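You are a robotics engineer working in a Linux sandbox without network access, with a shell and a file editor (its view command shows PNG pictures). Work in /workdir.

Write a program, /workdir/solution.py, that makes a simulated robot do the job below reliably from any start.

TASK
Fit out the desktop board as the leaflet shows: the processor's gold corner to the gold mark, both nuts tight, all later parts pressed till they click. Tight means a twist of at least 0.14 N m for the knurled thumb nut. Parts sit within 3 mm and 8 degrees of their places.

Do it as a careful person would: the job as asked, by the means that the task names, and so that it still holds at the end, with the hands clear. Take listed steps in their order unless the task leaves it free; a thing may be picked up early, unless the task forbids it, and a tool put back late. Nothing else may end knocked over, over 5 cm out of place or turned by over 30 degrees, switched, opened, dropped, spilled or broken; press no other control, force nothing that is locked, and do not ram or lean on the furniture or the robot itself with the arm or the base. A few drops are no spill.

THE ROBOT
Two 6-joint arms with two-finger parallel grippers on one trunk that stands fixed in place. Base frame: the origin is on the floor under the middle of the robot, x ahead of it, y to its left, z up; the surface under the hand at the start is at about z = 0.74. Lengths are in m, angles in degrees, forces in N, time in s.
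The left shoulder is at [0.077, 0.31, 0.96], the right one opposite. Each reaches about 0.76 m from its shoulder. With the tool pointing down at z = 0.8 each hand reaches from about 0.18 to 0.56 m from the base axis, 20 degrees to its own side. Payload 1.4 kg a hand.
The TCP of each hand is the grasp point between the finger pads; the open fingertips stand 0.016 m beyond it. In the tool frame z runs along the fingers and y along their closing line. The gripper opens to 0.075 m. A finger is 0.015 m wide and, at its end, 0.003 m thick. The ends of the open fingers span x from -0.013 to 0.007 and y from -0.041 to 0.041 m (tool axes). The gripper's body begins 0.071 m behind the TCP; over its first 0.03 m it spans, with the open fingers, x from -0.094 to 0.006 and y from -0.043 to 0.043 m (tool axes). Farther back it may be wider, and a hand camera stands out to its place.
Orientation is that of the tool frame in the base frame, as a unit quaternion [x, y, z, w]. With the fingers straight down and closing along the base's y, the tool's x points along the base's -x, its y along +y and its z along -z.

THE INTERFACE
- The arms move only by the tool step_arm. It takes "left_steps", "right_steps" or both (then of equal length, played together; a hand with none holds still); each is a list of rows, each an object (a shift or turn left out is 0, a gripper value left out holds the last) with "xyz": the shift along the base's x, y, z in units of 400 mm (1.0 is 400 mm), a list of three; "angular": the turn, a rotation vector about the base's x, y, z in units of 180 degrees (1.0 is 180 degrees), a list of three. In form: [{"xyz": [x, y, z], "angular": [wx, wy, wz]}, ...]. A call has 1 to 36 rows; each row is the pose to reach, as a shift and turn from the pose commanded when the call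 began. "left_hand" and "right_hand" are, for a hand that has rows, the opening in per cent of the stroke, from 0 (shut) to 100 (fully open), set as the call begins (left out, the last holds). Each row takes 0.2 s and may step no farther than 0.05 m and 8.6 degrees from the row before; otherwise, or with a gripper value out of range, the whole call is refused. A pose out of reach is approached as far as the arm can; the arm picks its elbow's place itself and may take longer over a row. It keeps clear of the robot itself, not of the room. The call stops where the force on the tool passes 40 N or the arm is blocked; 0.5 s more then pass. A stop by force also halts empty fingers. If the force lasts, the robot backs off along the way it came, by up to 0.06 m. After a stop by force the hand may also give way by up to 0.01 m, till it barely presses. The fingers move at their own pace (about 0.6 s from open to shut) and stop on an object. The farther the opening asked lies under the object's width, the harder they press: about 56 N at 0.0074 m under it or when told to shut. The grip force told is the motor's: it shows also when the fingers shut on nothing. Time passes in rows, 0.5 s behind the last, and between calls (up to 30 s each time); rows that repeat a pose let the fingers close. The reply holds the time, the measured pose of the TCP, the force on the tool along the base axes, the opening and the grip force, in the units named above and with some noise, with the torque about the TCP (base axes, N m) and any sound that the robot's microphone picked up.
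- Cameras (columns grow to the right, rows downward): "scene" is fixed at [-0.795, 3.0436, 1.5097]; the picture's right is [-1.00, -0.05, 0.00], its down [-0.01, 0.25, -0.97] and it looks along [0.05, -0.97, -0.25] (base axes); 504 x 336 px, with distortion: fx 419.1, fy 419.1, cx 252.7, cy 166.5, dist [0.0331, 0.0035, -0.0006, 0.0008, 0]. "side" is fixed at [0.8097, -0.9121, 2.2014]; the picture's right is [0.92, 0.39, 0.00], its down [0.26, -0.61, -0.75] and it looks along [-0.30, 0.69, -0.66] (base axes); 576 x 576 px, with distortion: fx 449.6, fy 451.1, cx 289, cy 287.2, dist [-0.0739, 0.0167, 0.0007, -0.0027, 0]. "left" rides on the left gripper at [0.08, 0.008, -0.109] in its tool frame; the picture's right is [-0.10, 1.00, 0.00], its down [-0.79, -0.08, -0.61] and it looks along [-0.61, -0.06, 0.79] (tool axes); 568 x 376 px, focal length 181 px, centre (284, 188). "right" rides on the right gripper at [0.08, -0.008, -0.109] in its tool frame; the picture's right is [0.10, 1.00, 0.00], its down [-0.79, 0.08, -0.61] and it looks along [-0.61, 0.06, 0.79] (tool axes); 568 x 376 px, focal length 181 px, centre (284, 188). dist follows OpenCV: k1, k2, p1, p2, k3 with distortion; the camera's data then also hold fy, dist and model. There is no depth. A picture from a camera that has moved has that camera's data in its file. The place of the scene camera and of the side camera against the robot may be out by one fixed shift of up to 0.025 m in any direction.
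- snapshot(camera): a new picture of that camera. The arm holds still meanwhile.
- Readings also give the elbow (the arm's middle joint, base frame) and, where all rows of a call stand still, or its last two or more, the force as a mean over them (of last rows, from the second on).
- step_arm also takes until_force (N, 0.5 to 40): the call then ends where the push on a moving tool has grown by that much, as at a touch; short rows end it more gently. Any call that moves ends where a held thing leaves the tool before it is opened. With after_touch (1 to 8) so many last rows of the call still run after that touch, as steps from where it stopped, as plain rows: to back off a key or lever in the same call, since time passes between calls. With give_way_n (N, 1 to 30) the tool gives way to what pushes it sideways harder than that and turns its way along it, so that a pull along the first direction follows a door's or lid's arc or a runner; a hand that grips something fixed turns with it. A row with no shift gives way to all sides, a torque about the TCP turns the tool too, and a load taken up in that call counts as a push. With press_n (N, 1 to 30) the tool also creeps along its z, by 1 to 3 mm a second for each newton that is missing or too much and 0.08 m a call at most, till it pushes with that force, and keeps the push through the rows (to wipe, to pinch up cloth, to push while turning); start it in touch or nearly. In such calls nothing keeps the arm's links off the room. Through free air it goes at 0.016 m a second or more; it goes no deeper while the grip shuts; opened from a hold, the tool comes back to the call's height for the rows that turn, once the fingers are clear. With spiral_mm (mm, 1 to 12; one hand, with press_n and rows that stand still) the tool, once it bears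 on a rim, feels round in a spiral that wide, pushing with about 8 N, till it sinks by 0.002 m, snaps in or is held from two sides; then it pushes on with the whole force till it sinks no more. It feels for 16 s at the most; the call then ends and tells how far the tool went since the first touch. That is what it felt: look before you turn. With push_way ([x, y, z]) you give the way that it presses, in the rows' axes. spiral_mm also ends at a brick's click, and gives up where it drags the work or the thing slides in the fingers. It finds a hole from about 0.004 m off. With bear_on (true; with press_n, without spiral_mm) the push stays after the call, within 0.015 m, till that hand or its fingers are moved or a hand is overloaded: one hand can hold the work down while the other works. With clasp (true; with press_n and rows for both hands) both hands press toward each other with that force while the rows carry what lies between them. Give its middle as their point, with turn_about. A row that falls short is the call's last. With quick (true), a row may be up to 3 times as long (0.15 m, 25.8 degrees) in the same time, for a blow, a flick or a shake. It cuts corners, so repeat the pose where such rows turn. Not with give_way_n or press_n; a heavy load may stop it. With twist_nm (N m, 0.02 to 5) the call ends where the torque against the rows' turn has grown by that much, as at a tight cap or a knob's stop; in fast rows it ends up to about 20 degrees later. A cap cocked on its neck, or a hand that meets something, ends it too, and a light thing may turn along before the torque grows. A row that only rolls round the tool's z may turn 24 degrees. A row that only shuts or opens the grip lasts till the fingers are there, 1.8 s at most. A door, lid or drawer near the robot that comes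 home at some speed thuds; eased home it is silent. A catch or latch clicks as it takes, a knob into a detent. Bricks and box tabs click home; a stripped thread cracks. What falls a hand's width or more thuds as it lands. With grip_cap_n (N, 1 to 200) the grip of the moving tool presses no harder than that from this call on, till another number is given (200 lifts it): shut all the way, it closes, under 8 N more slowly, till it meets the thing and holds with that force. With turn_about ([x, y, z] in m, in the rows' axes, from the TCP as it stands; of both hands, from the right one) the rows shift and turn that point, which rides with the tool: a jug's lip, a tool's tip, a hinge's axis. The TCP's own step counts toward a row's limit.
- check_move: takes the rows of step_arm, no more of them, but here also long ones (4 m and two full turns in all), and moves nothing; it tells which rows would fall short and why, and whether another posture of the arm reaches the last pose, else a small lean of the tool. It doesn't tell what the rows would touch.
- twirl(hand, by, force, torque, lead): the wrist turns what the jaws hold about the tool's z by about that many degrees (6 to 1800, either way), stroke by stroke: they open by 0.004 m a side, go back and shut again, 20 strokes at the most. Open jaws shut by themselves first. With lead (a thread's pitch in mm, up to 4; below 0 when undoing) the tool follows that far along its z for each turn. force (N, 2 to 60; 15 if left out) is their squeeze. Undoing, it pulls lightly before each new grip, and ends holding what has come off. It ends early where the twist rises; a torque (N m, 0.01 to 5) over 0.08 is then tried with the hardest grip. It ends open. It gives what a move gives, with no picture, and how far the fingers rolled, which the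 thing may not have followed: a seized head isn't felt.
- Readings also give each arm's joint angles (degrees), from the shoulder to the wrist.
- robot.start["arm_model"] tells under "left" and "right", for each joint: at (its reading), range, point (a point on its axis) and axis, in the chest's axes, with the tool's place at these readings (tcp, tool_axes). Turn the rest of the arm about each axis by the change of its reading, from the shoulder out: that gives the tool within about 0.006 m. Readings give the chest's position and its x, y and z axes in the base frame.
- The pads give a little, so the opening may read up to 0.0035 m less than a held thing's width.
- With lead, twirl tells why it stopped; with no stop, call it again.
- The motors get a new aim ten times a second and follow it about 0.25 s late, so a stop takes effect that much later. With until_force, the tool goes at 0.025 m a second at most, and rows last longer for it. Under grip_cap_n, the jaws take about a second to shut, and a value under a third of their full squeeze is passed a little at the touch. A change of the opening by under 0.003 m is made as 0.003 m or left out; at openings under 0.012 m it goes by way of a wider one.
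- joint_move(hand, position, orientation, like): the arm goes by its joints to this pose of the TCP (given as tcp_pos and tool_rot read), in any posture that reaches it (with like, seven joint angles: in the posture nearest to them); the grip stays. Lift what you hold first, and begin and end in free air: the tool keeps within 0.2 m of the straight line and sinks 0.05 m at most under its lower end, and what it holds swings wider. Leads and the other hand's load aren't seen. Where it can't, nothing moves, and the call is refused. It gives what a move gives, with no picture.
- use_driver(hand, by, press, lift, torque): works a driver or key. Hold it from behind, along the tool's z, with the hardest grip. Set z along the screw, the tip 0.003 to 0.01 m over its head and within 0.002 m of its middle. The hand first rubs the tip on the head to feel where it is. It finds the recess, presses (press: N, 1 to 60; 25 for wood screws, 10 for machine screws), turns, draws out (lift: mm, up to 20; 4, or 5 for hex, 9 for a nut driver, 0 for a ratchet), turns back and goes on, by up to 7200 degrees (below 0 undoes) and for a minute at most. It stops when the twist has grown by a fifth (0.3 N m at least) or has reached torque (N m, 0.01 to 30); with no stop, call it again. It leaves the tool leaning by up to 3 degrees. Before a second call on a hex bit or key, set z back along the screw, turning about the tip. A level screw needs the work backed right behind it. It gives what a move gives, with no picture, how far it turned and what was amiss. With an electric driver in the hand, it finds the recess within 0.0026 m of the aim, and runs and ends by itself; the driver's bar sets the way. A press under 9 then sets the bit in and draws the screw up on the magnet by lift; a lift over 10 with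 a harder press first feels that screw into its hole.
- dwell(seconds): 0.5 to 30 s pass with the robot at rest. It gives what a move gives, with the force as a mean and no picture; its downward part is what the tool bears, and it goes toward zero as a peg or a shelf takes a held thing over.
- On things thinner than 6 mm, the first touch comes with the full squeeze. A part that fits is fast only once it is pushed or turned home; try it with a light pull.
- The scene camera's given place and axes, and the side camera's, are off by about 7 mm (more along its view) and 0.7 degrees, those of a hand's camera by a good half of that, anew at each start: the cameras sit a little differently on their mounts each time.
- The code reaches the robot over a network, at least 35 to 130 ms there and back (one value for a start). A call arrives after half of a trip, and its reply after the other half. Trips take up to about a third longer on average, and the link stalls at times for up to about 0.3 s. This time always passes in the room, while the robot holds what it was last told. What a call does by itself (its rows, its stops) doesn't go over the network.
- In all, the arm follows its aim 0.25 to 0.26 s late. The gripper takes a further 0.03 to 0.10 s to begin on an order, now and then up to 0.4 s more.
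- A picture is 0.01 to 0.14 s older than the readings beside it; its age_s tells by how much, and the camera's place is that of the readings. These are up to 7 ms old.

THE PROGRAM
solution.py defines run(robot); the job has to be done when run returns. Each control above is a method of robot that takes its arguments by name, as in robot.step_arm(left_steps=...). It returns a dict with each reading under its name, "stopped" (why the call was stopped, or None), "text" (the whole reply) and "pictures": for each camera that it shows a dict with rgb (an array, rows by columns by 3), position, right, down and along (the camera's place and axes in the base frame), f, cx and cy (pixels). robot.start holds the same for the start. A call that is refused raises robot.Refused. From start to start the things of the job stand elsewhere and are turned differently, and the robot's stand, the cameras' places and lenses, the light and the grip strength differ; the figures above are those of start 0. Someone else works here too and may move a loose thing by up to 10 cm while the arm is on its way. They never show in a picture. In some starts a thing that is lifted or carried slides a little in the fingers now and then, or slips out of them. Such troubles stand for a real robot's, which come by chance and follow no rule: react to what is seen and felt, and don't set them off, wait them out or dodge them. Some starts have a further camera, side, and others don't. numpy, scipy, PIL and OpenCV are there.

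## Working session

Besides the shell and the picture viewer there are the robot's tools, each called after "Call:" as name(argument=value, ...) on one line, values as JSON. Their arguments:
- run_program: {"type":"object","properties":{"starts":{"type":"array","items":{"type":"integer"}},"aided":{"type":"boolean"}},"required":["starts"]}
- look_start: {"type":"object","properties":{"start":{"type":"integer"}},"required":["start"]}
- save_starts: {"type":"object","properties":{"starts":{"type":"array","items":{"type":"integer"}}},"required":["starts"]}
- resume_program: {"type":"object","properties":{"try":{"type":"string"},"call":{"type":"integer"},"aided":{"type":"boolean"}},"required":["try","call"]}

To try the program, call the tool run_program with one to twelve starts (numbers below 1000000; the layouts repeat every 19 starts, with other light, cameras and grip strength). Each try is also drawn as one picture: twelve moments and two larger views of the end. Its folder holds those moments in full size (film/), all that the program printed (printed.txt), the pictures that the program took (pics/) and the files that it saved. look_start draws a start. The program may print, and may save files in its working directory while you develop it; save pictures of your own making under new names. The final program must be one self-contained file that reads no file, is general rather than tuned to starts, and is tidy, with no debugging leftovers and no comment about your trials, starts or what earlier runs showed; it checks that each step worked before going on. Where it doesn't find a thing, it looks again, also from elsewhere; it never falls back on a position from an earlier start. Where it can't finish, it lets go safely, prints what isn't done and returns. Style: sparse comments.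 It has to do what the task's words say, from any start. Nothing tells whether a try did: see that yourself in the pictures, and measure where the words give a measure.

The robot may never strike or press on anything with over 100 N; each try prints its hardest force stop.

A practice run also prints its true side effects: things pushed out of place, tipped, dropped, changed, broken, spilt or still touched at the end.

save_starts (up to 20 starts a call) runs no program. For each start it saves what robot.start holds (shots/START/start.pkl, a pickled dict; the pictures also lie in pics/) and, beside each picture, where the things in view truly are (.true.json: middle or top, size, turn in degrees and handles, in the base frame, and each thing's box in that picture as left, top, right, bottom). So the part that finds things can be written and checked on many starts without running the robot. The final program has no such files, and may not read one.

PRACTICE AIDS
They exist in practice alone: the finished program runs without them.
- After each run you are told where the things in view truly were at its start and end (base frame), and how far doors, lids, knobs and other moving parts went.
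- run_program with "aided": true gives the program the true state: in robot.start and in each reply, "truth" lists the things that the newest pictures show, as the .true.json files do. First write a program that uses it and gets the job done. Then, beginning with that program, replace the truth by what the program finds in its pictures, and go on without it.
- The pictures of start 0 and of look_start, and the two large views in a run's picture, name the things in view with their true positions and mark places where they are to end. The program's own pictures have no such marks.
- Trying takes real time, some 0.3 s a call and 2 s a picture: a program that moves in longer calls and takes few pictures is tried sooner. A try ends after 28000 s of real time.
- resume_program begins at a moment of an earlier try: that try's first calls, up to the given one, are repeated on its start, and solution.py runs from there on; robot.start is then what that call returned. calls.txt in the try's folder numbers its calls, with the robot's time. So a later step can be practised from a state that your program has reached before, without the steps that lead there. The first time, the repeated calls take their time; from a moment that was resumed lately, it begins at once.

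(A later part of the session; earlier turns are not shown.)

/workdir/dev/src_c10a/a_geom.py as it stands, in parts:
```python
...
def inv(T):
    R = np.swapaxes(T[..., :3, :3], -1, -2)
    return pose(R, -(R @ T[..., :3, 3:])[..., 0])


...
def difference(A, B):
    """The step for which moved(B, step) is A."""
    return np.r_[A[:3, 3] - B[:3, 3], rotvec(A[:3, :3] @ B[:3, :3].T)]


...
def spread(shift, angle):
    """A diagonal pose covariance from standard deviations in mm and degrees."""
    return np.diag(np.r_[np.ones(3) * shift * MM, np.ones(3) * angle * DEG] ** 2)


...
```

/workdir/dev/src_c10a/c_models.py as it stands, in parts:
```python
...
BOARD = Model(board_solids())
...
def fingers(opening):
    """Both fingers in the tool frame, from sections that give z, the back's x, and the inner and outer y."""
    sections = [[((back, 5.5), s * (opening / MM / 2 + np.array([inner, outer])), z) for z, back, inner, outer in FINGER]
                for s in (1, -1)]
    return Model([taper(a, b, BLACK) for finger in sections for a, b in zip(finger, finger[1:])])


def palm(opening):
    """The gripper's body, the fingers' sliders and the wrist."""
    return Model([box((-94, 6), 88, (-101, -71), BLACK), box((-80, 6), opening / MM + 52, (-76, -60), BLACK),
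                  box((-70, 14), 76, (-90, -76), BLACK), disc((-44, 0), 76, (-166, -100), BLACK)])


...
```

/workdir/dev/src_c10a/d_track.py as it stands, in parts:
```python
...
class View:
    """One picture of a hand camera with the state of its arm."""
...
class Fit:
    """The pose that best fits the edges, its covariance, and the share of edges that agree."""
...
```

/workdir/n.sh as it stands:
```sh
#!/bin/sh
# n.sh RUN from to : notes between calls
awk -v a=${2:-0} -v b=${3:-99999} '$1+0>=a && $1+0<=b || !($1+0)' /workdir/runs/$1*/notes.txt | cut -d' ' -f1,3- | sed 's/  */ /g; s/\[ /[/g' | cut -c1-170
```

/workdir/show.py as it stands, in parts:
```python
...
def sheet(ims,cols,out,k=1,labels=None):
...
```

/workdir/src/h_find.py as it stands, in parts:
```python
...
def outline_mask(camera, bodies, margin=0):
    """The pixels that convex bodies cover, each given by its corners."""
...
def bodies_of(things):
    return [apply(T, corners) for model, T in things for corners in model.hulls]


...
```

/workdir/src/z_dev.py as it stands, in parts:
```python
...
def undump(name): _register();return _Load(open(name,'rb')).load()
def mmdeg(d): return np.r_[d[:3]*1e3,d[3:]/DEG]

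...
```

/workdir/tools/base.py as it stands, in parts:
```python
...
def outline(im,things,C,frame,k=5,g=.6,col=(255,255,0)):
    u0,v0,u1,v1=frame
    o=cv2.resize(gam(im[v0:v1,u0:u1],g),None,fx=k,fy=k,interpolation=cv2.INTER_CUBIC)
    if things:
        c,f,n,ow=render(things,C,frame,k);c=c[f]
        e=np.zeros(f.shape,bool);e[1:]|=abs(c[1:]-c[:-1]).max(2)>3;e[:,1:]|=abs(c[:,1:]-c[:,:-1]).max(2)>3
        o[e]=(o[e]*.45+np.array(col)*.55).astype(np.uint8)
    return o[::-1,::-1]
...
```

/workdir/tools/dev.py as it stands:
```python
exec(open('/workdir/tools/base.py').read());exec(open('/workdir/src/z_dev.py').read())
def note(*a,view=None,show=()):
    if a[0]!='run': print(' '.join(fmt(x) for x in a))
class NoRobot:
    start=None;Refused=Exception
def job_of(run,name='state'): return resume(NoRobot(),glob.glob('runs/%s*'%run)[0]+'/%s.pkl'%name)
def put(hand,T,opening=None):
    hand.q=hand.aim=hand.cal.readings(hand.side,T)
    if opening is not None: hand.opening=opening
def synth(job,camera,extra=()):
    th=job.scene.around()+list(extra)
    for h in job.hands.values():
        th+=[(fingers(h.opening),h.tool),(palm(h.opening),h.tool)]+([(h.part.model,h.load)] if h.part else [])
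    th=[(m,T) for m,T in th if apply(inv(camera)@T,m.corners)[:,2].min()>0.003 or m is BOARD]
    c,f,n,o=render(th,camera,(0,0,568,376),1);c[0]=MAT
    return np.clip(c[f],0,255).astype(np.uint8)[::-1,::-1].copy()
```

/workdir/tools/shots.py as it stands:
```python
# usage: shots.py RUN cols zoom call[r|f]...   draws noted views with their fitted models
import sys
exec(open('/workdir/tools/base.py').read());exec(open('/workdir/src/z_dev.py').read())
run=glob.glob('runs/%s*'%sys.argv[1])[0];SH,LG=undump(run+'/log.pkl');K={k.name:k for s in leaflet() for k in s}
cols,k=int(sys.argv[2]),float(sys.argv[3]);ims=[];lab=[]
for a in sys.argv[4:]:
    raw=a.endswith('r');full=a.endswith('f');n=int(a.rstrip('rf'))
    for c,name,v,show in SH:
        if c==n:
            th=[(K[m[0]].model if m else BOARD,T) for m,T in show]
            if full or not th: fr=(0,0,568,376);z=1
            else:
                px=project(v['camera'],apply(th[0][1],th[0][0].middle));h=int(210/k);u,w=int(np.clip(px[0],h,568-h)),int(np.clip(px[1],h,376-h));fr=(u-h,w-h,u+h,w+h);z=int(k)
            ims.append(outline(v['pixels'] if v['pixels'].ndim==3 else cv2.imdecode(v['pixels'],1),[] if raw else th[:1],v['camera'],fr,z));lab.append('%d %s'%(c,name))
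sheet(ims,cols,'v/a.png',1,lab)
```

```bash
cd /workdir; ./n.sh 032 | grep -E "=====|EXC|STUCK|SLIP|RESULT|heard|!!|peck|sits|pressed|DROP|stock|gone|refind|Error|hand over|no click" | uniq | cut -c1-150 | awk '{print}' | head -170
```

```text
35 stock cooler(516,-297)0.90 thumb (360,-85)0.67 thumb (428,-183)0.54 fan(605,-365)0.73 square(495,353)0.87 long h(291,263)0.86 long h(635,-232)0.82 
35 ===== processor 0
70 peck [0. 0. 0.]mm 0.8mm [0. -0.6 1.3 -0.4 -0.1 0.1] [1.9 0.3 9.2]
75 sits 0.79 [-0.8 -2.1 -0.6 -4.5 -0.1 -0.1]
102 peck [0. 0. 0.]mm 1.3mm [-1.2 0.7 1. -2.2 0.3 -0.3] [-3.9 3.8 10.1]
107 sits 0.89 [-0.4 2.2 -0.9 -0.2 2.8 2.5]
134 peck [0. 0. 0.]mm -0.6mm [-0.2 1.2 -1.6 1.5 0.5 0.4] [-1.7 -1.4 9.9]
139 sits 0.92 [-0.1 0.4 -1.1 0.1 0.5 0. ]
139 ===== socket frame 0
167 peck [0. 0. 0.]mm 0.2mm [1.1 -0.3 -1. 0.1 -0. 0. ] [-3.7 -2. 10.3]
172 sits 0.63 [0.9 -0. -2. -0.6 -0.6 0.1]
172 ===== cooler 0
209 peck [0. 0. 0.]mm -2.9mm [-1.5 0.7 -3.2 -1. 0.4 0.3] [2.3 1.1 9. ]
214 sits 0.60 [-1.8 2.2 -3.9 0.7 1.4 -0.5]
252 peck [0. 0. 0.]mm -2.0mm [-0.8 0.3 -2.3 -0.8 0.1 -0.1] [4.3 3.5 9.7]
257 sits 0.62 [-1.3 1.6 -3.3 0.6 0.6 0. ]
285 peck [0. 0. 0.]mm 8.7mm [-1.9 0.4 6.5 5.4 0.8 1.1] [5. 3.4 13.1]
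290 sits 0.55 [1.8 2.5 6.9 7.7 -14.3 -0. ]
332 peck [0. 0. 0.]mm 9.0mm [1.3 0.6 6.1 5.3 1. -1.6] [-0.8 -0.2 9.1]
337 sits 0.63 [2.5 3.9 -3.6 1. 0.4 -9.4]
337 EXC Stuck('the cooler does not stay in its place')
337 ===== square heat sink 0
367 peck [0. 0. 0.]mm -0.8mm [-2.8 -0. 0.5 0.2 2.8 -0.3] [-9.4 5.8 11.9]
368 !! heard: snap
371 ===== long heat sink 0
387 hand over left at[310 -81 893] z[-0.5 -0.6 -0.63] y[-0.62 0.75 -0.22] at[299 -89 898] z[0.6 0.28 -0.75] y[-0.5 -0.6 -0.63] 14.0mm 20.0mm [10.9]mm
397 !! left hand out of reach, approached as far as the arm can: row 18 (row 18: the arm would meet the robot's body; short by 0.023 m and 6.0 degrees
431 peck [0. 0. 0.]mm -2.2mm [-6.2 -1.7 -1.7 -1.1 0.7 0.1] [-4.5 -3.3 7.8]
439 no click [-6.3 -5.4 -3.1 -2. 0.9 0.1] False
451 peck [0. 0. 0.]mm -3.2mm [-3.7 -2.8 -1.8 -2.5 0.5 0. ] [2.5 2.9 7.9]
459 no click [-3.8 -2.1 -2.9 -2.3 0.7 0.3] False
472 peck [0.8 0. 0. ]mm -2.3mm [-1.3 -1.4 -3.3 -0.4 0.6 0.2] [-0.4 0.2 8.7]
480 no click [-1.5 -2.4 -2.9 -2.2 0.6 0.7] False
503 peck [-0.8 0.7 0. ]mm -2.7mm [-4.4 -3. -2.4 -2.2 0.7 0.1] [2.7 3.4 9.1]
511 no click [-4.5 -3. -2.7 -2.4 1. 0.3] False
535 peck [0.1 -1.2 0. ]mm -4.5mm [-4.7 -9.2 -1.9 -3.2 1. 0. ] [-3.1 -2.7 7.5]
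543 no click [-4.6 -9.4 -1.5 -3.4 1.5 0. ] False
555 peck [0.8 1.1 0. ]mm -3.3mm [-1.5 -0.7 -2.9 -1.3 0.9 0.5] [-2.5 -2.7 7.3]
563 no click [-1.7 -0.8 -3.4 -2.1 0.9 0.7] True
567 sits 0.70 [-0.5 0.1 1. 2.9 1.8 -0.1]
595 pressed left at[401 -6 793] z[-0. -0. -1.] y[0.21 0.98 -0. ] False
606 STUCK the right arm finds no free way
610 EXC Stuck('the right arm finds no free way')
610 ===== long heat sink 1
622 hand over right at[319 -54 894] z[-0.22 0.68 -0.7 ] y[-0.13 0.69 0.71] at[312 -35 890] z[0.23 -0.77 -0.6 ] y[0.77 0.52 -0.37] 56.0mm 24.0mm [7.1]m
651 !! heard: snap
653 peck [0. 0. 0.]mm -5.1mm [-0.8 -1.1 -3.9 -0.6 2.2 0. ] [5.5 -5. 9.2]
656 ===== clock cell 0
660 gone security module [0.51 0.18 0.75]
663 refind at[463 382 740] z[0. 0. 1.] y[-0.96 -0.29 0. ]
725 STUCK there is no way to get the clock cell to its place
725 EXC Stuck('there is no way to get the clock cell to its place')
725 ===== stick drive 0
728 gone thumb nut [0.43 -0.18 0.75]
756 peck [0. 0. 0.]mm 0.3mm [-0.2 -0.4 2.5 -0.7 -0.2 0.2] [2.8 0.8 11.4]
760 !! stopped in row 8 (right hand): the arm was blocked (hand on something outside)
764 no click [-0.1 -0.5 2.6 -0.3 0. 0.3] True
768 sits 0.86 [0. -0.6 -0. -0.4 -0.9 0.3]
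777 !! heard: snap
779 pressed right at[519 -45 774] z[0.3 0.17 -0.94] y[-0.48 0.88 0. ] True
779 ===== drive heat sink 0
808 peck [0. 0. 0.]mm -0.9mm [0. -1. 0.7 -0.4 -0.3 -0.2] [-1.7 -0.4 11.3]
818 no click [0. 1.8 3.8 -2.5 1.3 0.5] False
839 peck [0. 0. 0.]mm -0.6mm [-0.7 -1.8 0.2 1. 0.1 0.3] [-5.8 -2.7 10.7]
845 !! heard: snap
847 !! heard: pop
848 !! heard: snap
849 ===== memory stick 0
854 refind at[374 297 748] z[-0.2 -0.98 0. ] y[0. 0. 1.]
906 hand over left at[293 -51 903] z[0.1 -0.7 -0.71] y[-0.38 0.63 -0.68] at[262 -90 891] z[-0.15 0.76 -0.63] y[-0.47 0.5 0.73] 7.0mm 34.0mm [11.]mm
941 peck [0. 0. 0.]mm 0.6mm [0.5 -0.2 2. -0.5 -3. -0.1] [-0.1 -0.1 11.4]
948 !! stopped (right hand): the arm was blocked
951 no click [-0.2 -0.1 2.1 -0.3 -2.9 -0.2] True
955 sits 0.80 [-0.5 -0.8 2.4 -2. -2.5 0. ]
1002 peck [0. 0. 0.]mm -0.1mm [-16. 6.9 2. 0.4 6. -0.3] [6.1 -3.5 8.9]
1010 no click [-22.1 7. 7.2 -0.5 11.3 -0.6] False
1012 !! left hand out of reach, approached as far as the arm can: row 5 (row 5: the arm would meet the other arm; short by 0.027 m and 4.0 degrees)
1022 !! left hand out of reach, approached as far as the arm can: row 3 (row 3: the arm would meet the other arm; short by 0.01 m and 1.0 degrees)
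1023 !! left hand out of reach, approached as far as the arm can: row 1 (row 1: the arm would meet the other arm; short by 0.003 m and 1.0 degrees)
1024 !! left hand out of reach, approached as far as the arm can: row 1 (row 1: the arm would meet the other arm; short by 0.009 m and 1.0 degrees)
1026 peck [0. 0. 0.]mm 31.4mm [14.3 -5.9 27.8 -1. -10.8 0. ] [1.1 -0.3 2.4]
1043 peck [0.8 0. 0. ]mm 2.7mm [-13. 5.3 2.3 -0. 2.7 0.1] [1.9 -1.9 1.8]
1051 no click [-12.8 4.9 -2.8 -3.4 1.5 1.4] False
1067 peck [-0.8 0.7 0. ]mm -4.4mm [-8.5 0.1 -1. -0.3 3.3 1.3] [1.5 -1.2 18.3]
1070 !! stopped in row 3 (left hand): the arm was blocked
1076 no click [-8.3 0.1 -0.8 -0.5 3.2 1.3] False
1078 !! left hand out of reach, approached as far as the arm can: row 4 (row 4: the arm would meet the other arm; short by 0.02 m and 3.0 degrees)
1092 peck [0.1 -1.2 0. ]mm -4.5mm [-14.1 5.1 -5.1 1.3 2.8 -0.1] [3.6 -2.2 6.7]
1100 no click [-14.1 3.8 -6.2 -2.3 4. 0.5] False
1108 !! left hand out of reach, approached as far as the arm can: row 2 (row 2: the arm would meet the other arm; short by 0.006 m and 1.0 degrees)
1112 !! left hand out of reach, approached as far as the arm can: row 2 (row 2: the arm would meet the other arm; short by 0.006 m and 1.0 degrees)
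1113 !! left hand out of reach, approached as far as the arm can: row 2 (row 2: the arm would meet the other arm; short by 0.006 m and 1.0 degrees)
1116 peck [0.8 1.1 0. ]mm 11.4mm [-6.9 3.3 12.4 1.8 -0.4 -1.4] [-0.4 -1.1 2.6]
1133 peck [-1.4 -0.3 0. ]mm -4.1mm [-16. 5.2 -1.2 0.3 2.5 0.1] [3.8 -3.1 8.1]
1141 no click [-15.2 4.6 -1.8 -3. 1.7 1.1] False
1148 !! left hand out of reach, approached as far as the arm can: row 2 (row 2: the arm would meet the other arm; short by 0.006 m and 1.0 degrees)
1149 !! left hand out of reach, approached as far as the arm can: row 1 (row 1: the arm would meet the other arm; short by 0.035 m and 5.0 degrees)
1150 !! left hand out of reach, approached as far as the arm can: row 1 (row 1: the arm would meet the other arm; short by 0.037 m and 5.0 degrees)
1151 !! left hand out of reach, approached as far as the arm can: row 1 (row 1: the arm would meet the other arm; short by 0.036 m and 5.0 degrees)
1152 !! left hand out of reach, approached as far as the arm can: row 1 (row 1: the arm would meet the other arm; short by 0.037 m and 5.0 degrees)
1153 !! left hand out of reach, approached as far as the arm can: row 1 (row 1: the arm would meet the other arm; short by 0.006 m and 2.0 degrees)
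1157 peck [1.3 -0.9 0. ]mm -6.0mm [-5.3 4.4 -7.2 1.3 3.6 -0.1] [8.2 -2.3 9. ]
1165 no click [-6.2 3.9 -7. -0. 3.4 -0.4] False
1169 !! left hand out of reach, approached as far as the arm can: row 2 (row 2: the arm would meet the other arm; short by 0.015 m and 2.0 degrees)
1170 !! left hand out of reach, approached as far as the arm can: row 1 (row 1: the arm would meet the other arm; short by 0.037 m and 5.0 degrees)
1171 !! left hand out of reach, approached as far as the arm can: row 1 (row 1: the arm would meet the other arm; short by 0.035 m and 4.0 degrees)
1172 !! left hand out of reach, approached as far as the arm can: row 1 (row 1: the arm would meet the other arm; short by 0.034 m and 4.0 degrees)
1173 !! left hand out of reach, approached as far as the arm can: row 6 (row 6: the arm would meet the other arm; short by 0.004 m and 1.0 degrees)
1177 !! left hand out of reach, approached as far as the arm can: row 2 (row 2: the arm would meet the other arm; short by 0.007 m and 1.0 degrees)
1178 !! left hand out of reach, approached as far as the arm can: row 1 (row 1: the arm would meet the other arm; short by 0.004 m and 1.0 degrees)
1179 !! left hand out of reach, approached as far as the arm can: row 1 (row 1: the arm would meet the other arm; short by 0.007 m and 1.0 degrees)
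1181 peck [-0.4 1.6 0. ]mm 29.6mm [11.8 -6. 30.9 -0.4 -1.3 -0.9] [-7.8 4.9 0.8]
1194 !! left hand out of reach, approached as far as the arm can: row 2 (row 2: the arm would meet the other arm; short by 0.003 m and 0.0 degrees)
1195 !! left hand out of reach, approached as far as the arm can: row 1 (row 1: the arm would meet the other arm; short by 0.004 m and 1.0 degrees)
1196 !! left hand out of reach, approached as far as the arm can: row 1 (row 1: the arm would meet the other arm; short by 0.01 m and 1.0 degrees)
1198 peck [-0.8 -1.6 0. ]mm 31.1mm [7.9 -10.1 32.2 -1.7 -2.4 0.2] [-5. 4.3 0.9]
1215 peck [1.8 0.6 0. ]mm 3.4mm [-18.3 8.1 1.3 0.9 0.6 0. ] [7.4 -4.9 1.6]
1223 no click [-32.3 17.1 -13.4 -5.9 -5.5 1.8] False
1225 !! stopped in row 9 (left hand): the arm was blocked
1227 !! stopped in row 8 (left hand): the arm was blocked
1230 !! stopped in row 1 (left hand): the arm was blocked
1240 !! stopped in row 3 (left hand): the arm was blocked
1243 peck [-1.8 0.8 0. ]mm -4.5mm [-29.7 14.2 -5.5 0. 2.7 0.3] [0.6 -0.9 1. ]
1244 !! stopped in row 6 (left hand): the arm was blocked
1246 !! stopped in row 6 (left hand): the arm was blocked
1248 !! stopped in row 6 (left hand): the arm was blocked
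1254 no click [-30. 14. -5.2 -1.2 3.2 0.3] False
1270 peck [0.9 -1.9 0. ]mm -11.2mm [-10.4 14.1 -7.7 1.8 4. -0.1] [-8.4 8. 25.9]
1272 !! stopped in row 3 (left hand): the arm was blocked
1274 !! stopped in row 6 (left hand): the arm was blocked
1280 no click [-10.6 14.2 -7.7 1.5 4.3 0.1] False
1296 peck [0.7 2.1 0. ]mm -6.8mm [12.6 -9.3 -0.2 -1.9 -1.5 0.7] [4.4 -3. 16.8]
1300 !! stopped in row 7 (left hand): the arm was blocked
1304 no click [12.1 -9.2 0.1 -1.6 -1.2 0.6] False
1320 peck [-1.9 -1.1 0. ]mm -1.7mm [14.3 -9.5 -2. -1.5 -4.1 0.7] [2.3 -0.7 9. ]
1328 no click [14.6 -9.5 -2.3 -1.6 -4. 0.8] False
1344 peck [2.3 -0.5 0. ]mm -2.4mm [-2.4 -0.6 -3.4 -1.5 1. 0. ] [8.3 -4.1 11.2]
1352 no click [-2.9 -0.8 -3.4 -1.5 1.3 -0.2] False
1365 !! left hand out of reach, approached as far as the arm can: row 2 (row 2: the arm would meet the other arm; short by 0.024 m and 4.0 degrees)
1366 !! left hand out of reach, approached as far as the arm can: row 7 (row 7: the arm would meet the other arm; short by 0.01 m and 1.0 degrees)
1370 !! left hand out of reach, approached as far as the arm can: row 2 (row 2: the arm would meet the other arm; short by 0.005 m and 1.0 degrees)
1371 !! left hand out of reach, approached as far as the arm can: row 2 (row 2: the arm would meet the other arm; short by 0.006 m and 1.0 degrees)
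1372 !! left hand out of reach, approached as far as the arm can: row 1 (row 1: the arm would meet the other arm; short by 0.009 m and 1.0 degrees)
1374 peck [-1.4 2. 0. ]mm 51.5mm [15.9 -2.5 49.9 2. -6.9 -4.2] [-10.3 5.7 -0.6]
1376 !! left hand out of reach, approached as far as the arm can: row 2 (row 2: the arm can't take that pose from this posture; short by 0.026 m and 3
1377 !! left hand out of reach, approached as far as the arm can: row 1 (row 1: the arm can't take that pose from this posture; short by 0.021 m and 4
1378 !! left hand out of reach, approached as far as the arm can: row 1 (row 1: the arm can't take that pose from this posture; short by 0.029 m and 3
1379 !! left hand out of reach, approached as far as the arm can: row 1 (row 1: the arm can't take that pose from this posture; short by 0.029 m and 3
1380 !! left hand out of reach, approached as far as the arm can: row 1 (row 1: the arm can't take that pose from this posture; short by 0.03 m and 3.
1381 !! left hand out of reach, approached as far as the arm can: row 1 (row 1: the arm can't take that pose from this posture; short by 0.022 m and 2
1382 !! left hand out of reach, approached as far as the arm can: row 1 (row 1: the arm can't take that pose from this posture; short by 0.022 m and 2
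1383 !! left hand out of reach, approached as far as the arm can: row 1 (row 1: the arm can't take that pose from this posture; short by 0.028 m and 3
1384 !! left hand out of reach, approached as far as the arm can: row 1 (row 1: the arm can't take that pose from this posture; short by 0.027 m and 3
1385 !! left hand out of reach, approached as far as the arm can: row 1 (row 1: the arm can't take that pose from this posture; short by 0.029 m and 3
1386 !! left hand out of reach, approached as far as the arm can: row 1 (row 1: the arm can't take that pose from this posture; short by 0.028 m and 3
1387 !! left hand out of reach, approached as far as the arm can: row 1 (row 1: the arm can't take that pose from this posture; short by 0.02 m and 3.
1391 peck [-0.3 -2.5 0. ]mm 0.25 [69.7 -35.4 240.7 -5.4 -27.1 2.1] [10.9 -6.5 5.2]
1392 !! left hand out of reach, approached as far as the arm can: row 2 (row 2: the arm can't take that pose from this posture; short by 0.029 m and 4
1393 !! left hand out of reach, approached as far as the arm can: row 1 (row 1: the arm can't take that pose from this posture; short by 0.022 m and 3
1394 !! left hand out of reach, approached as far as the arm can: row 1 (row 1: the arm can't take that pose from this posture; short by 0.007 m and 5
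1395 !! left hand out of reach, approached as far as the arm can: row 1 (row 1: the arm can't take that pose from this posture; short by 0.029 m and 6
1396 !! left hand out of reach, approached as far as the arm can: row 1 (row 1: the arm can't take that pose from this posture; short by 0.027 m and 5
1397 !! left hand out of reach, approached as far as the arm can: row 1 (row 1: the arm can't take that pose from this posture; short by 0.027 m and 5
1398 !! left hand out of reach, approached as far as the arm can: row 1 (row 1: the arm can't take that pose from this posture; short by 0.026 m and 5
1399 !! left hand out of reach, approached as far as the arm can: row 1 (row 1: the arm can't take that pose from this posture; short by 0.027 m and 5
1400 !! left hand out of reach, approached as far as the arm can: row 1 (row 1: the arm can't take that pose from this posture; short by 0.027 m and 5
1401 !! left hand out of reach, approached as far as the arm can: row 1 (row 1: the arm can't take that pose from this posture; short by 0.029 m and 5
1402 !! left hand out of reach, approached as far as the arm can: row 1 (row 1: the arm can't take that pose from this posture; short by 0.027 m and 5
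1403 !! left hand out of reach, approached as far as the arm can: row 1 (row 1: the arm can't take that pose from this posture; short by 0.027 m and 5
1404 !! left hand out of reach, approached as far as the arm can: row 1 (row 1: the arm can't take that pose from this posture; short by 0.031 m and 3
```

View /workdir/runs/032_start4/film.png

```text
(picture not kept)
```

```bash
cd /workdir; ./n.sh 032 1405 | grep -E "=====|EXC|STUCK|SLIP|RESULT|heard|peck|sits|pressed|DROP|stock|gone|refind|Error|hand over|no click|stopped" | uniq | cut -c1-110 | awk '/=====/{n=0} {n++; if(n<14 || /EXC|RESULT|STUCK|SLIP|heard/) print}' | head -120
```

```text
1408 peck [2. 1.6 0. ]mm 0.33 [101.3 -51.6 331.3 -10.8 -42.1 0.9] [-3.2 2.1 -0.9]
1426 peck [-2.6 0.1 0. ]mm -14.1mm [-85.9 25.4 -10.2 -0.6 2.8 1.6] [-8.8 4. 10.6]
1434 no click [-81.1 31.6 -9.2 -11.4 2. 10.1] False
1438 !! stopped in row 7 (left hand): the force on the tool passed its limit at 40 N (the readings are from af
1440 !! stopped in row 6 (left hand): the force on the tool passed its limit at 46 N (the readings are from af
1442 !! stopped in row 6 (left hand): the force on the tool passed its limit at 40 N (the readings are from af
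1444 !! stopped in row 7 (left hand): the force on the tool passed its limit at 44 N (the readings are from af
1446 !! stopped in row 6 (left hand): the force on the tool passed its limit at 55 N (the readings are from af
1448 !! stopped in row 6 (left hand): the force on the tool passed its limit at 43 N (the readings are from af
1450 !! stopped in row 6 (left hand): the force on the tool passed its limit at 48 N (the readings are from af
1452 !! stopped in row 6 (left hand): the force on the tool passed its limit at 54 N (the readings are from af
1456 !! stopped in row 3 (left hand): the force on the tool passed its limit at 48 N (the readings are from af
1459 peck [1.9 -1.9 0. ]mm -21.0mm [-4.6 57.9 -25. -4.5 7.9 13.6] [-8.8 2.5 1.3]
1585 STUCK the memory stick does not go into its place
1588 EXC Stuck('the left arm met something on its way')
1589 ===== memory stick 1
1629 STUCK the memory stick could not be picked up
1629 EXC Stuck('the memory stick could not be picked up')
1629 ===== security module 0
1639 STUCK there is no way to get the security module to its place
1670 hand over right at[307 -23 893] z[-0.44 0.74 -0.51] y[0.89 0.44 -0.15] at[299 0 909] z[0.28 -0.77 -0.57] 
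1681 hand over right at[307 -22 894] z[-0.45 0.74 -0.5 ] y[0.89 0.43 -0.17] at[298 1 910] z[0.27 -0.77 -0.58] 
1706 peck [0. 0. 0.]mm 4.5mm [-2.8 -3. -0.1 -0.7 1.3 -0.4] [2.3 -2.7 14.4]
1709 !! stopped in row 1 (left hand): the arm was blocked
1712 !! stopped in row 4 (left hand): the arm was blocked
1716 no click [-3.6 -1.4 7.2 -0. 2.3 -0.1] False
1744 peck [0. 0. 0.]mm -0.6mm [-6.4 -1.9 -2.6 -0.5 -0.3 -0.2] [1. -2.4 14.3]
1745 !! heard: snap
1748 ===== buzzer 0
1810 refind at[369 -47 746] z[-0. -1. 0.] y[-1. 0. 0.]
1813 gone thumb nut [0.36 -0.09 0.75]
1854 STUCK the buzzer could not be picked up
1854 EXC Stuck('the buzzer could not be picked up')
1854 ===== start button 0
1872 hand over right at[287 -15 897] z[-0.26 0.6 -0.76] y[0.87 0.48 0.08] at[275 6 905] z[0.41 -0.64 -0.65] y[
1916 peck [0. 0. 0.]mm 0.6mm [1.3 -0.5 0.3 0.7 1.1 0.1] [-11.2 4.4 11.7]
1922 !! stopped in row 5 (left hand): the arm was blocked
1926 no click [0.9 -0.3 1. 0.4 1.7 0.2] True
1930 sits 0.78 [1.7 -0.1 0.2 0.4 0.3 0.2]
1943 !! stopped in row 8 (left hand): the arm was blocked (hand on something outside)
1946 !! stopped in row 3 (left hand): the arm was blocked (hand on something outside)
1949 !! stopped in row 4 (left hand): the arm was blocked (hand on something outside)
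1952 pressed left at[567 78 792] z[0.39 -0.17 -0.91] y[0.4 0.92 -0. ] False
1989 peck [0. 0. 0.]mm 5.3mm [1.7 -0.2 6.5 -0.8 -0.3 0.2] [4.1 -1.6 14.5]
2002 peck [0. 0. 0.]mm 5.4mm [0.5 -1.4 6.5 -0.7 0.8 0.1] [4.1 -2.7 14.7]
2017 peck [0.8 0. 0. ]mm 5.2mm [0.5 -0.7 6.4 -0.5 1.2 0.1] [2.5 -1.8 13.8]
2032 !! heard: snap
2036 ===== wireless module 0
2048 hand over left at[379 12 874] z[-0.36 -0.57 -0.74] y[-0.92 0.37 0.17] at[363 -4 880] z[0.83 0.09 -0.55] y
2091 peck [0. 0. 0.]mm 6.7mm [-3.1 -4.5 5.9 -2.4 0.7 -0. ] [-9.4 -1.7 14.2]
2114 peck [0. 0. 0.]mm 5.0mm [0.2 -1.1 5. -0.2 -0.2 0.2] [-4.6 -1.1 12.6]
2143 peck [0.8 0. 0. ]mm 5.4mm [2.8 -0.9 4.3 -2.9 -0.5 0.4] [-9.2 -3.6 12.8]
2160 peck [-0.8 0.7 0. ]mm 3.9mm [0.6 1.7 4.7 1.2 -0.4 -0.2] [-5.4 -1.4 12.3]
2174 peck [0.1 -1.2 0. ]mm 4.3mm [0.6 0.7 4.7 -0.2 -0.1 -0.4] [0.9 -2.5 11.6]
2187 peck [0.8 1.1 0. ]mm 5.6mm [2.5 -1.3 4.7 -1.5 -0.6 -0.2] [-1. -0.9 12.7]
2207 peck [-1.4 -0.3 0. ]mm 3.9mm [-0. 1.7 4.6 2.3 0.2 -0.5] [3.1 -2.2 13.2]
2237 peck [1.3 -0.9 0. ]mm 4.1mm [2. 1.8 4.3 3. 0.2 -0.4] [5.3 -2.1 13.7]
2247 peck [-0.4 1.6 0. ]mm 5.9mm [-0.3 -2.5 5. -2.2 0.3 -0.4] [0.9 -2.7 13.4]
2278 !! heard: snap
2280 peck [-0.8 -1.6 0. ]mm 1.6mm [0.1 -9.6 -0.1 -2.1 0.5 -0.2] [-12.7 -5.2 11.2]
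2283 ===== network card 0
2296 hand over left at[328 9 900] z[-0.18 -0.71 -0.68] y[-0.36 0.69 -0.63] at[379 -15 886] z[0.37 0.54 -0.76] 
2324 hand over left at[332 11 899] z[-0.18 -0.72 -0.67] y[-0.4 0.68 -0.62] at[384 -12 883] z[0.25 0.56 -0.79] 
2352 hand over left at[328 10 899] z[-0.19 -0.71 -0.68] y[-0.38 0.69 -0.62] at[380 -14 883] z[0.26 0.56 -0.79]
2377 hand over left at[323 8 901] z[-0.19 -0.72 -0.67] y[-0.37 0.68 -0.63] at[376 -5 899] z[0.39 0.65 -0.65] y
2387 !! stopped in row 4 (right hand): the held thing left the tool
2406 hand over left at[326 13 891] z[-0.19 -0.7 -0.69] y[-0.39 0.7 -0.6 ] at[378 -8 876] z[0.33 0.57 -0.75] y[
2416 hand over left at[327 12 892] z[-0.19 -0.7 -0.69] y[-0.39 0.7 -0.6 ] at[379 -11 876] z[0.34 0.55 -0.77] y
2423 STUCK there is no way to get the network card to its place
2429 !! left hand out of reach, approached as far as the arm can: row 3 (row 3: the arm would meet the robot's
2430 STUCK the left arm met something on its way
2430 EXC Stuck('the left arm met something on its way')
2430 ===== video card 0
2443 refind at[592 290 745] z[-1. 0.05 0. ] y[-0.05 -1. 0. ]
2453 hand over left at[362 -20 859] z[0.81 -0.36 -0.46] y[0.23 -0.52 0.82] at[379 -61 820] z[-0.23 0.51 -0.83]
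2475 hand over right at[455 8 954] z[0.55 0.76 -0.34] y[0.45 0.07 0.89] at[402 85 978] z[0.49 -0.85 -0.21] y[-
2485 hand over left at[354 -66 896] z[-0.02 -0.68 -0.73] y[1. 0.01 -0.04] at[351 -126 857] z[-0.08 0.77 -0.64]
2507 hand over right at[368 -8 883] z[-0.09 0.8 -0.59] y[-1. -0.06 0.07] at[369 43 926] z[-0.01 -0.82 -0.58] y
2533 peck [0. 0. 0.]mm 18.0mm [-37.1 -12.4 18.2 -4.8 5.8 -6.6] [1.4 3.2 20. ]
2538 !! heard: pop | stopped in row 5 (left hand): the held thing left the tool
2539 SLIP video card at[660 -55 790] z[-0.1 -0.01 0.99] y[-0.06 1. -0. ]
2543 refind None
2554 refind at[554 -170 735] z[0. 0. 1.] y[0.1 -1. 0. ]
2585 hand over right at[339 18 879] z[-0.18 0.61 -0.78] y[0.75 0.59 0.29] at[309 72 925] z[0.34 -0.7 -0.62] y[
2614 peck [0. 0. 0.]mm 2.0mm [-3.6 -3.4 0.7 -0.3 1. 0.1] [-8.4 2.5 0.4]
2694 STUCK there is no way to get the video card to its place
2694 EXC Stuck('there is no way to get the video card to its place')
2694 RESULT proc:163 sock:44 COOL:FAIL squa:50 LONG:FAIL long:70 CLOC:FAIL stic:76 driv:94 MEMO:FAIL MEMO:FAIL
```

```bash
cd /workdir && ./n.sh 032 36 140 | uniq | cut -c1-120 | head -75
```

```text
37 board 0.93 406 [-1.5 1.8 -0.4 0. 0.1 0.2]
37 examine processor ((0.94 410 1)) at[327 -266 755] z[0. 0. 1.] y[0.01 1. -0. ]
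37 pick processor right 1.11 at[327 -270 770] z[-0. 0.25 -0.97] y[-1. 0.01 0. ] 40.0mm 56.0mm 11.2mm False
40 board 0.72 314 [1.3 0.3 1.8 -0. -0.2 0.1]
40 again 0.88 214 [2.3 -1. -0.6 0.2 -0.1 0.2]
41 arrive [0.3 2. 0.5]mm
42 shut 38.8mm [40.]mm 50
44 in hand ((0.90 216)) [-1.7 -0.2 1.6 0. 1.3 -0. ]
44 next [0.54] 0 0.54 False
45 watch at[482 100 819] z[0.46 -0.33 -0.82] y[0.07 0.94 -0.33]
47 board 0.78 337 [0.7 1.9 0. 0.1 -0.1 0.3]
47 board 0.80 349 [0.6 1.7 0.2 0.1 0. 0.2]
48 board 0.79 342 [1.8 -0. 2.3 -0. -0.3 0. ]
48 board 0.76 330 [1.1 0. 1.6 0. -0.2 0. ]
49 in hand ((0.64 306) (0.63 304)) [-3.7 0. 4.1 0.1 -0.6 -0.1]
50 line up [0.4 0.6]mm 2.9mm
51 board 0.70 306 [0.3 1.8 0.9 0.2 -0.1 0.2]
52 in hand ((0.55 207) (0.55 217)) [-4.4 0.5 5.4 -0.2 0.3 -0.5]
52 line up [0.9 0. ]mm 2.6mm
53 line up [-0.1 -0.3]mm 3.1mm
54 board 0.71 310 [0.5 2. 0.9 0.3 -0.2 0.2]
55 in hand ((0.60 225) (0.58 228)) [-3.9 0.3 4.7 0.2 0.3 -0.4]
55 line up [-0.3 -1.3]mm 3.7mm
56 line up [-1.2 0.5]mm 4.6mm
57 line up [-1.7 -0.7]mm 4.5mm
58 line up [-0.5 -1.8]mm 3.0mm
59 line up [1.2 -0.5]mm 2.1mm
60 board 0.75 327 [0.4 1.8 1. 0.2 -0.2 0.2]
61 in hand ((0.59 260) (0.66 258)) [-3. -0.2 3.4 0.1 0.5 -0.7]
61 line up [1.5 -1.7]mm 2.9mm
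62 line up [-2. 0.5]mm 5.0mm
63 line up [0.5 -0.3]mm 3.8mm
64 board 0.73 317 [0.4 1.7 1. 0.2 -0.2 0.2]
65 in hand ((0.66 250)) [-3. 0.6 4. -0.3 -1. -0.8]
65 line up [-0.1 0.1]mm 3.1mm
69 board 0.74 323 [0.1 -0.2 -0.8 -0.2 -0.1 0. ]
70 in hand ((0.72 276)) [-2.2 -0.3 2.6 -0.1 0.3 -0.4]
70 peck [0. 0. 0.]mm 0.8mm [0. -0.6 1.3 -0.4 -0.1 0.1] [1.9 0.3 9.2]
74 board 0.82 355 [2.2 -0.2 0.5 0.4 -0.1 -0.2]
75 sits 0.79 [-0.8 -2.1 -0.6 -4.5 -0.1 -0.1]
79 board 0.80 350 [2.8 -3. 1.9 0.1 -0.1 -0.4]
79 examine processor ((0.87 318 1)) at[465 -43 759] z[0.03 0.07 1. ] y[0.01 1. -0.07]
79 pick processor left 1.19 at[466 -38 774] z[-0.04 -0.33 -0.94] y[1. -0.02 -0.03] 40.0mm 56.0mm 13.7mm False
82 board 0.75 327 [0.7 0.4 2.2 -0. 0.1 0.1]
82 again 0.88 192 [-1.6 2.7 0.5 -0.4 -0.5 0.4]
83 arrive [0.3 -0.9 -0.7]mm
84 shut 39.3mm [40.]mm 50
86 in hand ((0.90 202)) [-2.1 0.2 0.2 -0.7 1.1 0.1]
86 next [0.57] 0 0.57 False
87 watch at[451 -147 917] z[0.45 0.7 -0.55] y[-0.47 -0.34 -0.82]
89 board 0.83 360 [1.5 -1.3 -1.4 -0.1 -0.1 -0.4]
89 board 0.85 368 [0.8 -0.9 -1.1 -0.1 -0.1 -0.3]
90 board 0.74 321 [-1.4 -1.1 1.7 0.2 -0. -0.4]
90 board 0.76 331 [-1.4 -1. 1.2 0.2 0. -0.4]
91 in hand ((0.80 222)) [-3.1 0.1 2.1 0.1 -3.6 -0.3]
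92 line up [2.3 -5.2]mm -3.5mm
93 line up [-0.4 2.8]mm 6.7mm
94 line up [-2. 2.1]mm 5.6mm
95 line up [-0.2 0.7]mm 2.4mm
96 board 0.67 292 [-1.3 -2. 0.7 -0. 0. -0.3]
97 in hand ((0.63 195) (0.77 234)) [-4.3 -0.3 2.8 -0. -5.6 -0.3]
97 line up [-0.8 0.5]mm 2.5mm
101 board 0.68 296 [-2.7 -1.9 -2.2 0.1 0.4 -0.3]
102 in hand ((0.84 197)) [0. 0.1 0.6 0.2 -1.9 -0.3]
102 peck [0. 0. 0.]mm 1.3mm [-1.2 0.7 1. -2.2 0.3 -0.3] [-3.9 3.8 10.1]
106 board 0.74 320 [-0.2 -0.3 0.5 -0. 0.1 -0. ]
107 sits 0.89 [-0.4 2.2 -0.9 -0.2 2.8 2.5]
111 board 0.70 305 [0.4 -0.7 1.7 -0.1 -0.2 0.1]
111 examine processor ((0.83 363 1)) at[464 -35 760] z[0. -0.12 0.99] y[-0.03 0.99 0.12]
111 pick processor right 1.14 at[464 -41 775] z[-0.01 0.37 -0.93] y[-1. -0.03 -0. ] 40.0mm 56.0mm 14.0mm False
114 board 0.80 347 [1. -0.2 -0.1 0.1 -0.1 -0.1]
114 again 0.92 198 [0.5 -1.1 -0.9 -1. -0.2 0.3]
115 arrive [2.9 3.7 2.2]mm
117 board 0.78 337 [0.2 0.6 -0.7 0.1 0. -0. ]
117 again 0.83 172 [-0.4 1.4 -0.5 -1.2 0.2 -0.2]
```

```bash
cd /workdir && python tools/shots.py 032 4 4 44 49 52 65 70r 75 2>&1 | tail -3
```

```text
(no output)
```

View /workdir/v/a.png

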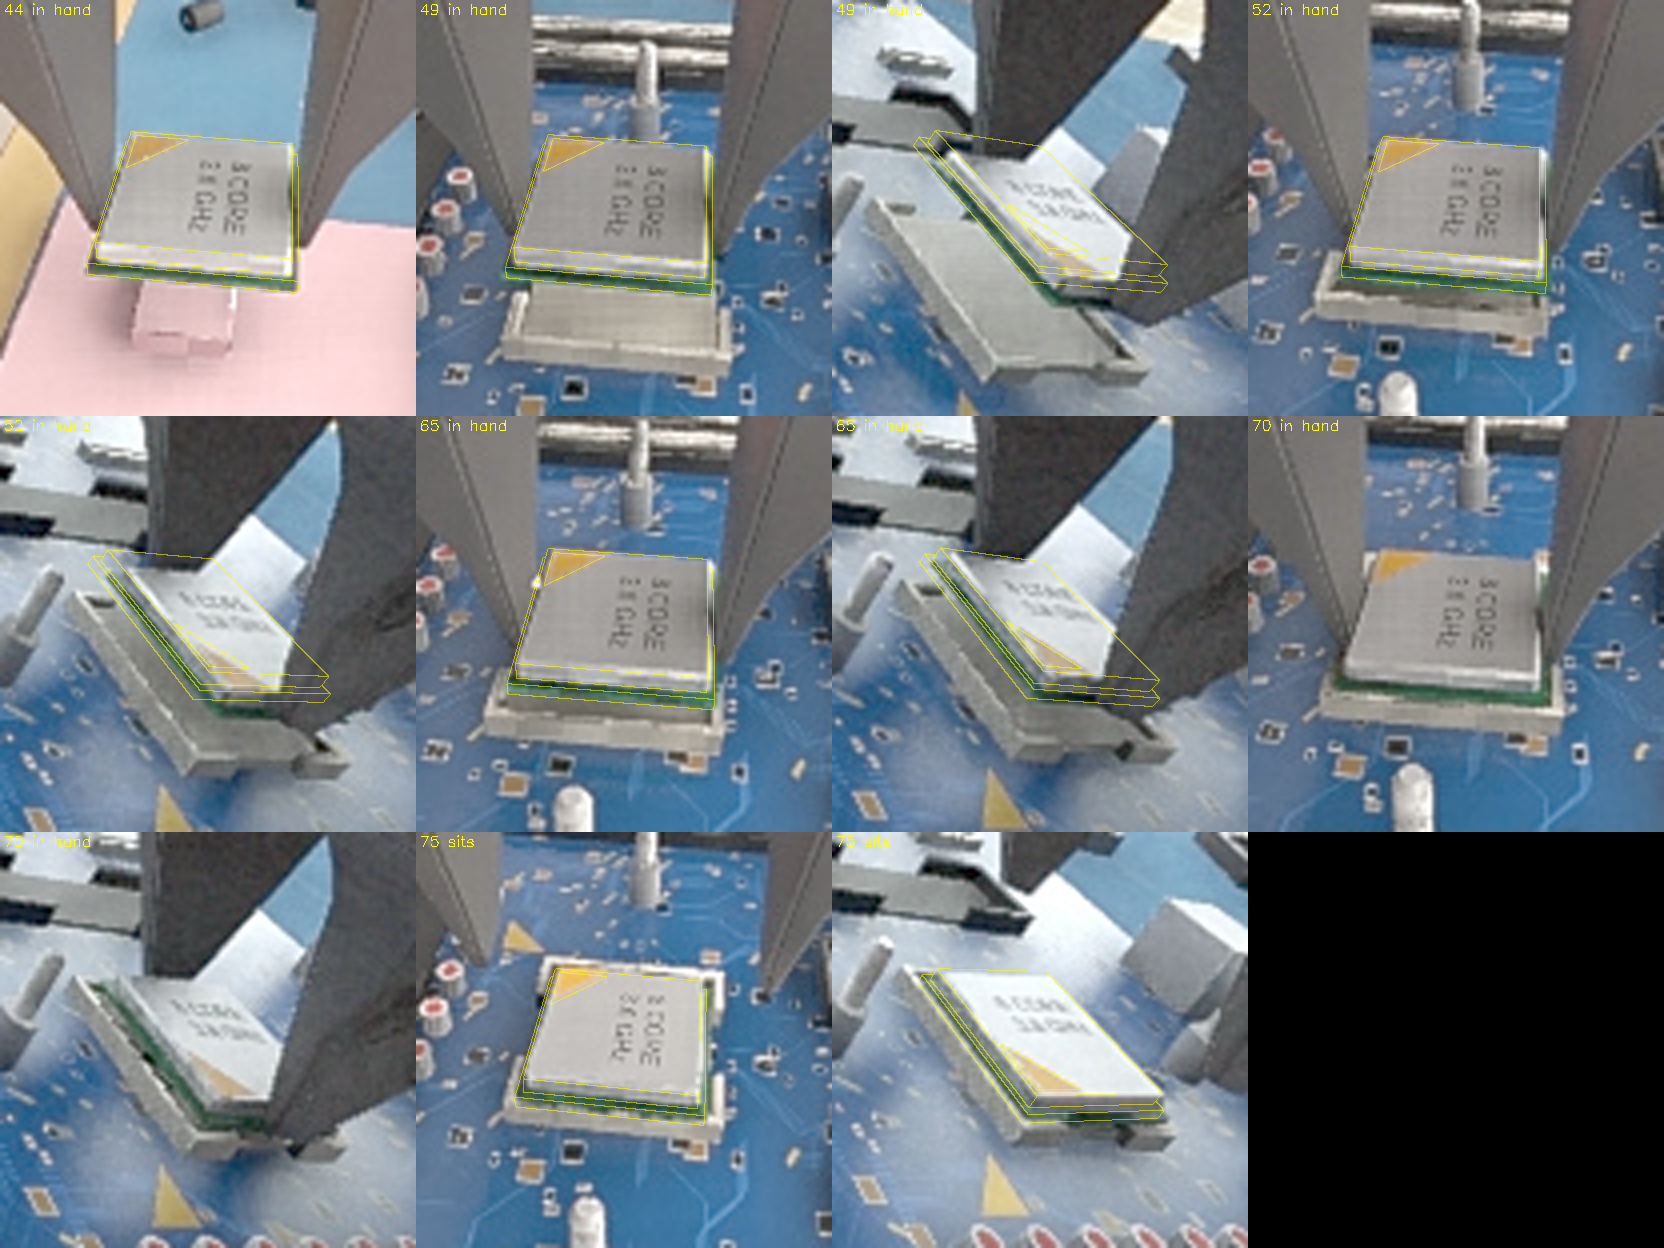

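```bash
cd /workdir && f=$(ls runs/032_start4/pics/*left.json | head -1); cat $f | tr -d ' \n'; echo; cat > tools/t64.py <<'E'
exec(open('/workdir/tools/dev.py').read())
SH,LG=undump('runs/032_start4/log.pkl');job=job_of('032','after_survey')
def V(d):
    v=View(d['side'],cv2.imdecode(d['pixels'],1),d['q'],d['lag'],d['opening']);px=v.pixels;v.__dict__.update(d);v.pixels=px
    v.hand=[(fingers(v.opening),v.tool),(fingers(v.other[1]),v.other[0])];v.blocked=outline_mask(v.camera,bodies_of([(palm(v.opening),v.tool)]),3);return v
ims=[]
for c,name,d,show in SH:
    if c in(52,):
        v=V(d);f=Fit(BOARD,job.scene.board,spread(3,1),[v],v.hand+[(job.kinds[0].model,show[0][1])],(3,2,1,1),most=1500)
        print(c,v.side,f.share,mmdeg(difference(f.T,job.scene.board)),(inv(f.T)@v.camera)[:3,3]*1e3)
        g=Fit(job.kinds[0].model,show[0][1],spread(5,3),[v],v.hand+[(BOARD,f.T)],(3,2,1,1));print('   part in board',g.share,mmdeg(difference(inv(f.T)@g.T,job.kinds[0].seats[0])),np.sqrt(np.diag(g.covariance))[:3]*1e3)
        ims.append(outline(v.pixels,[(BOARD,f.T),(job.kinds[0].model,g.T)],v.camera,(100,0,500,260),2))
sheet(ims,2,'v/a.png',1)
E
python tools/t64.py
```

```text
{"position":[0.2352,0.1205,1.0817],"right":[0.1026,0.9947,0.0037],"down":[0.7832,-0.0831,0.6162],"along":[0.6133,-0.0603,-0.7875],"f":181.0,"cx":284.0,"cy":188.0,"age_s":0.028}
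52 right 0.7482181332725342 [ 0.22  1.78  0.96  0.26 -0.13  0.2 ] [ -36.05 -130.24  116.36]
   part in board 0.8290212043974119 [ 2.82 -4.13  9.14 -1.24  0.25  0.07] [0.17 0.57 0.49]
52 left 0.7797897491066843 [-5.54  4.79 -2.64  0.99  0.79 -0.12] [-150.93  161.53  121.38]
   part in board 0.7401103027333713 [ 3.19 -4.91  7.27 -3.18  1.47 -1.79] [0.79 1.41 0.88]
```

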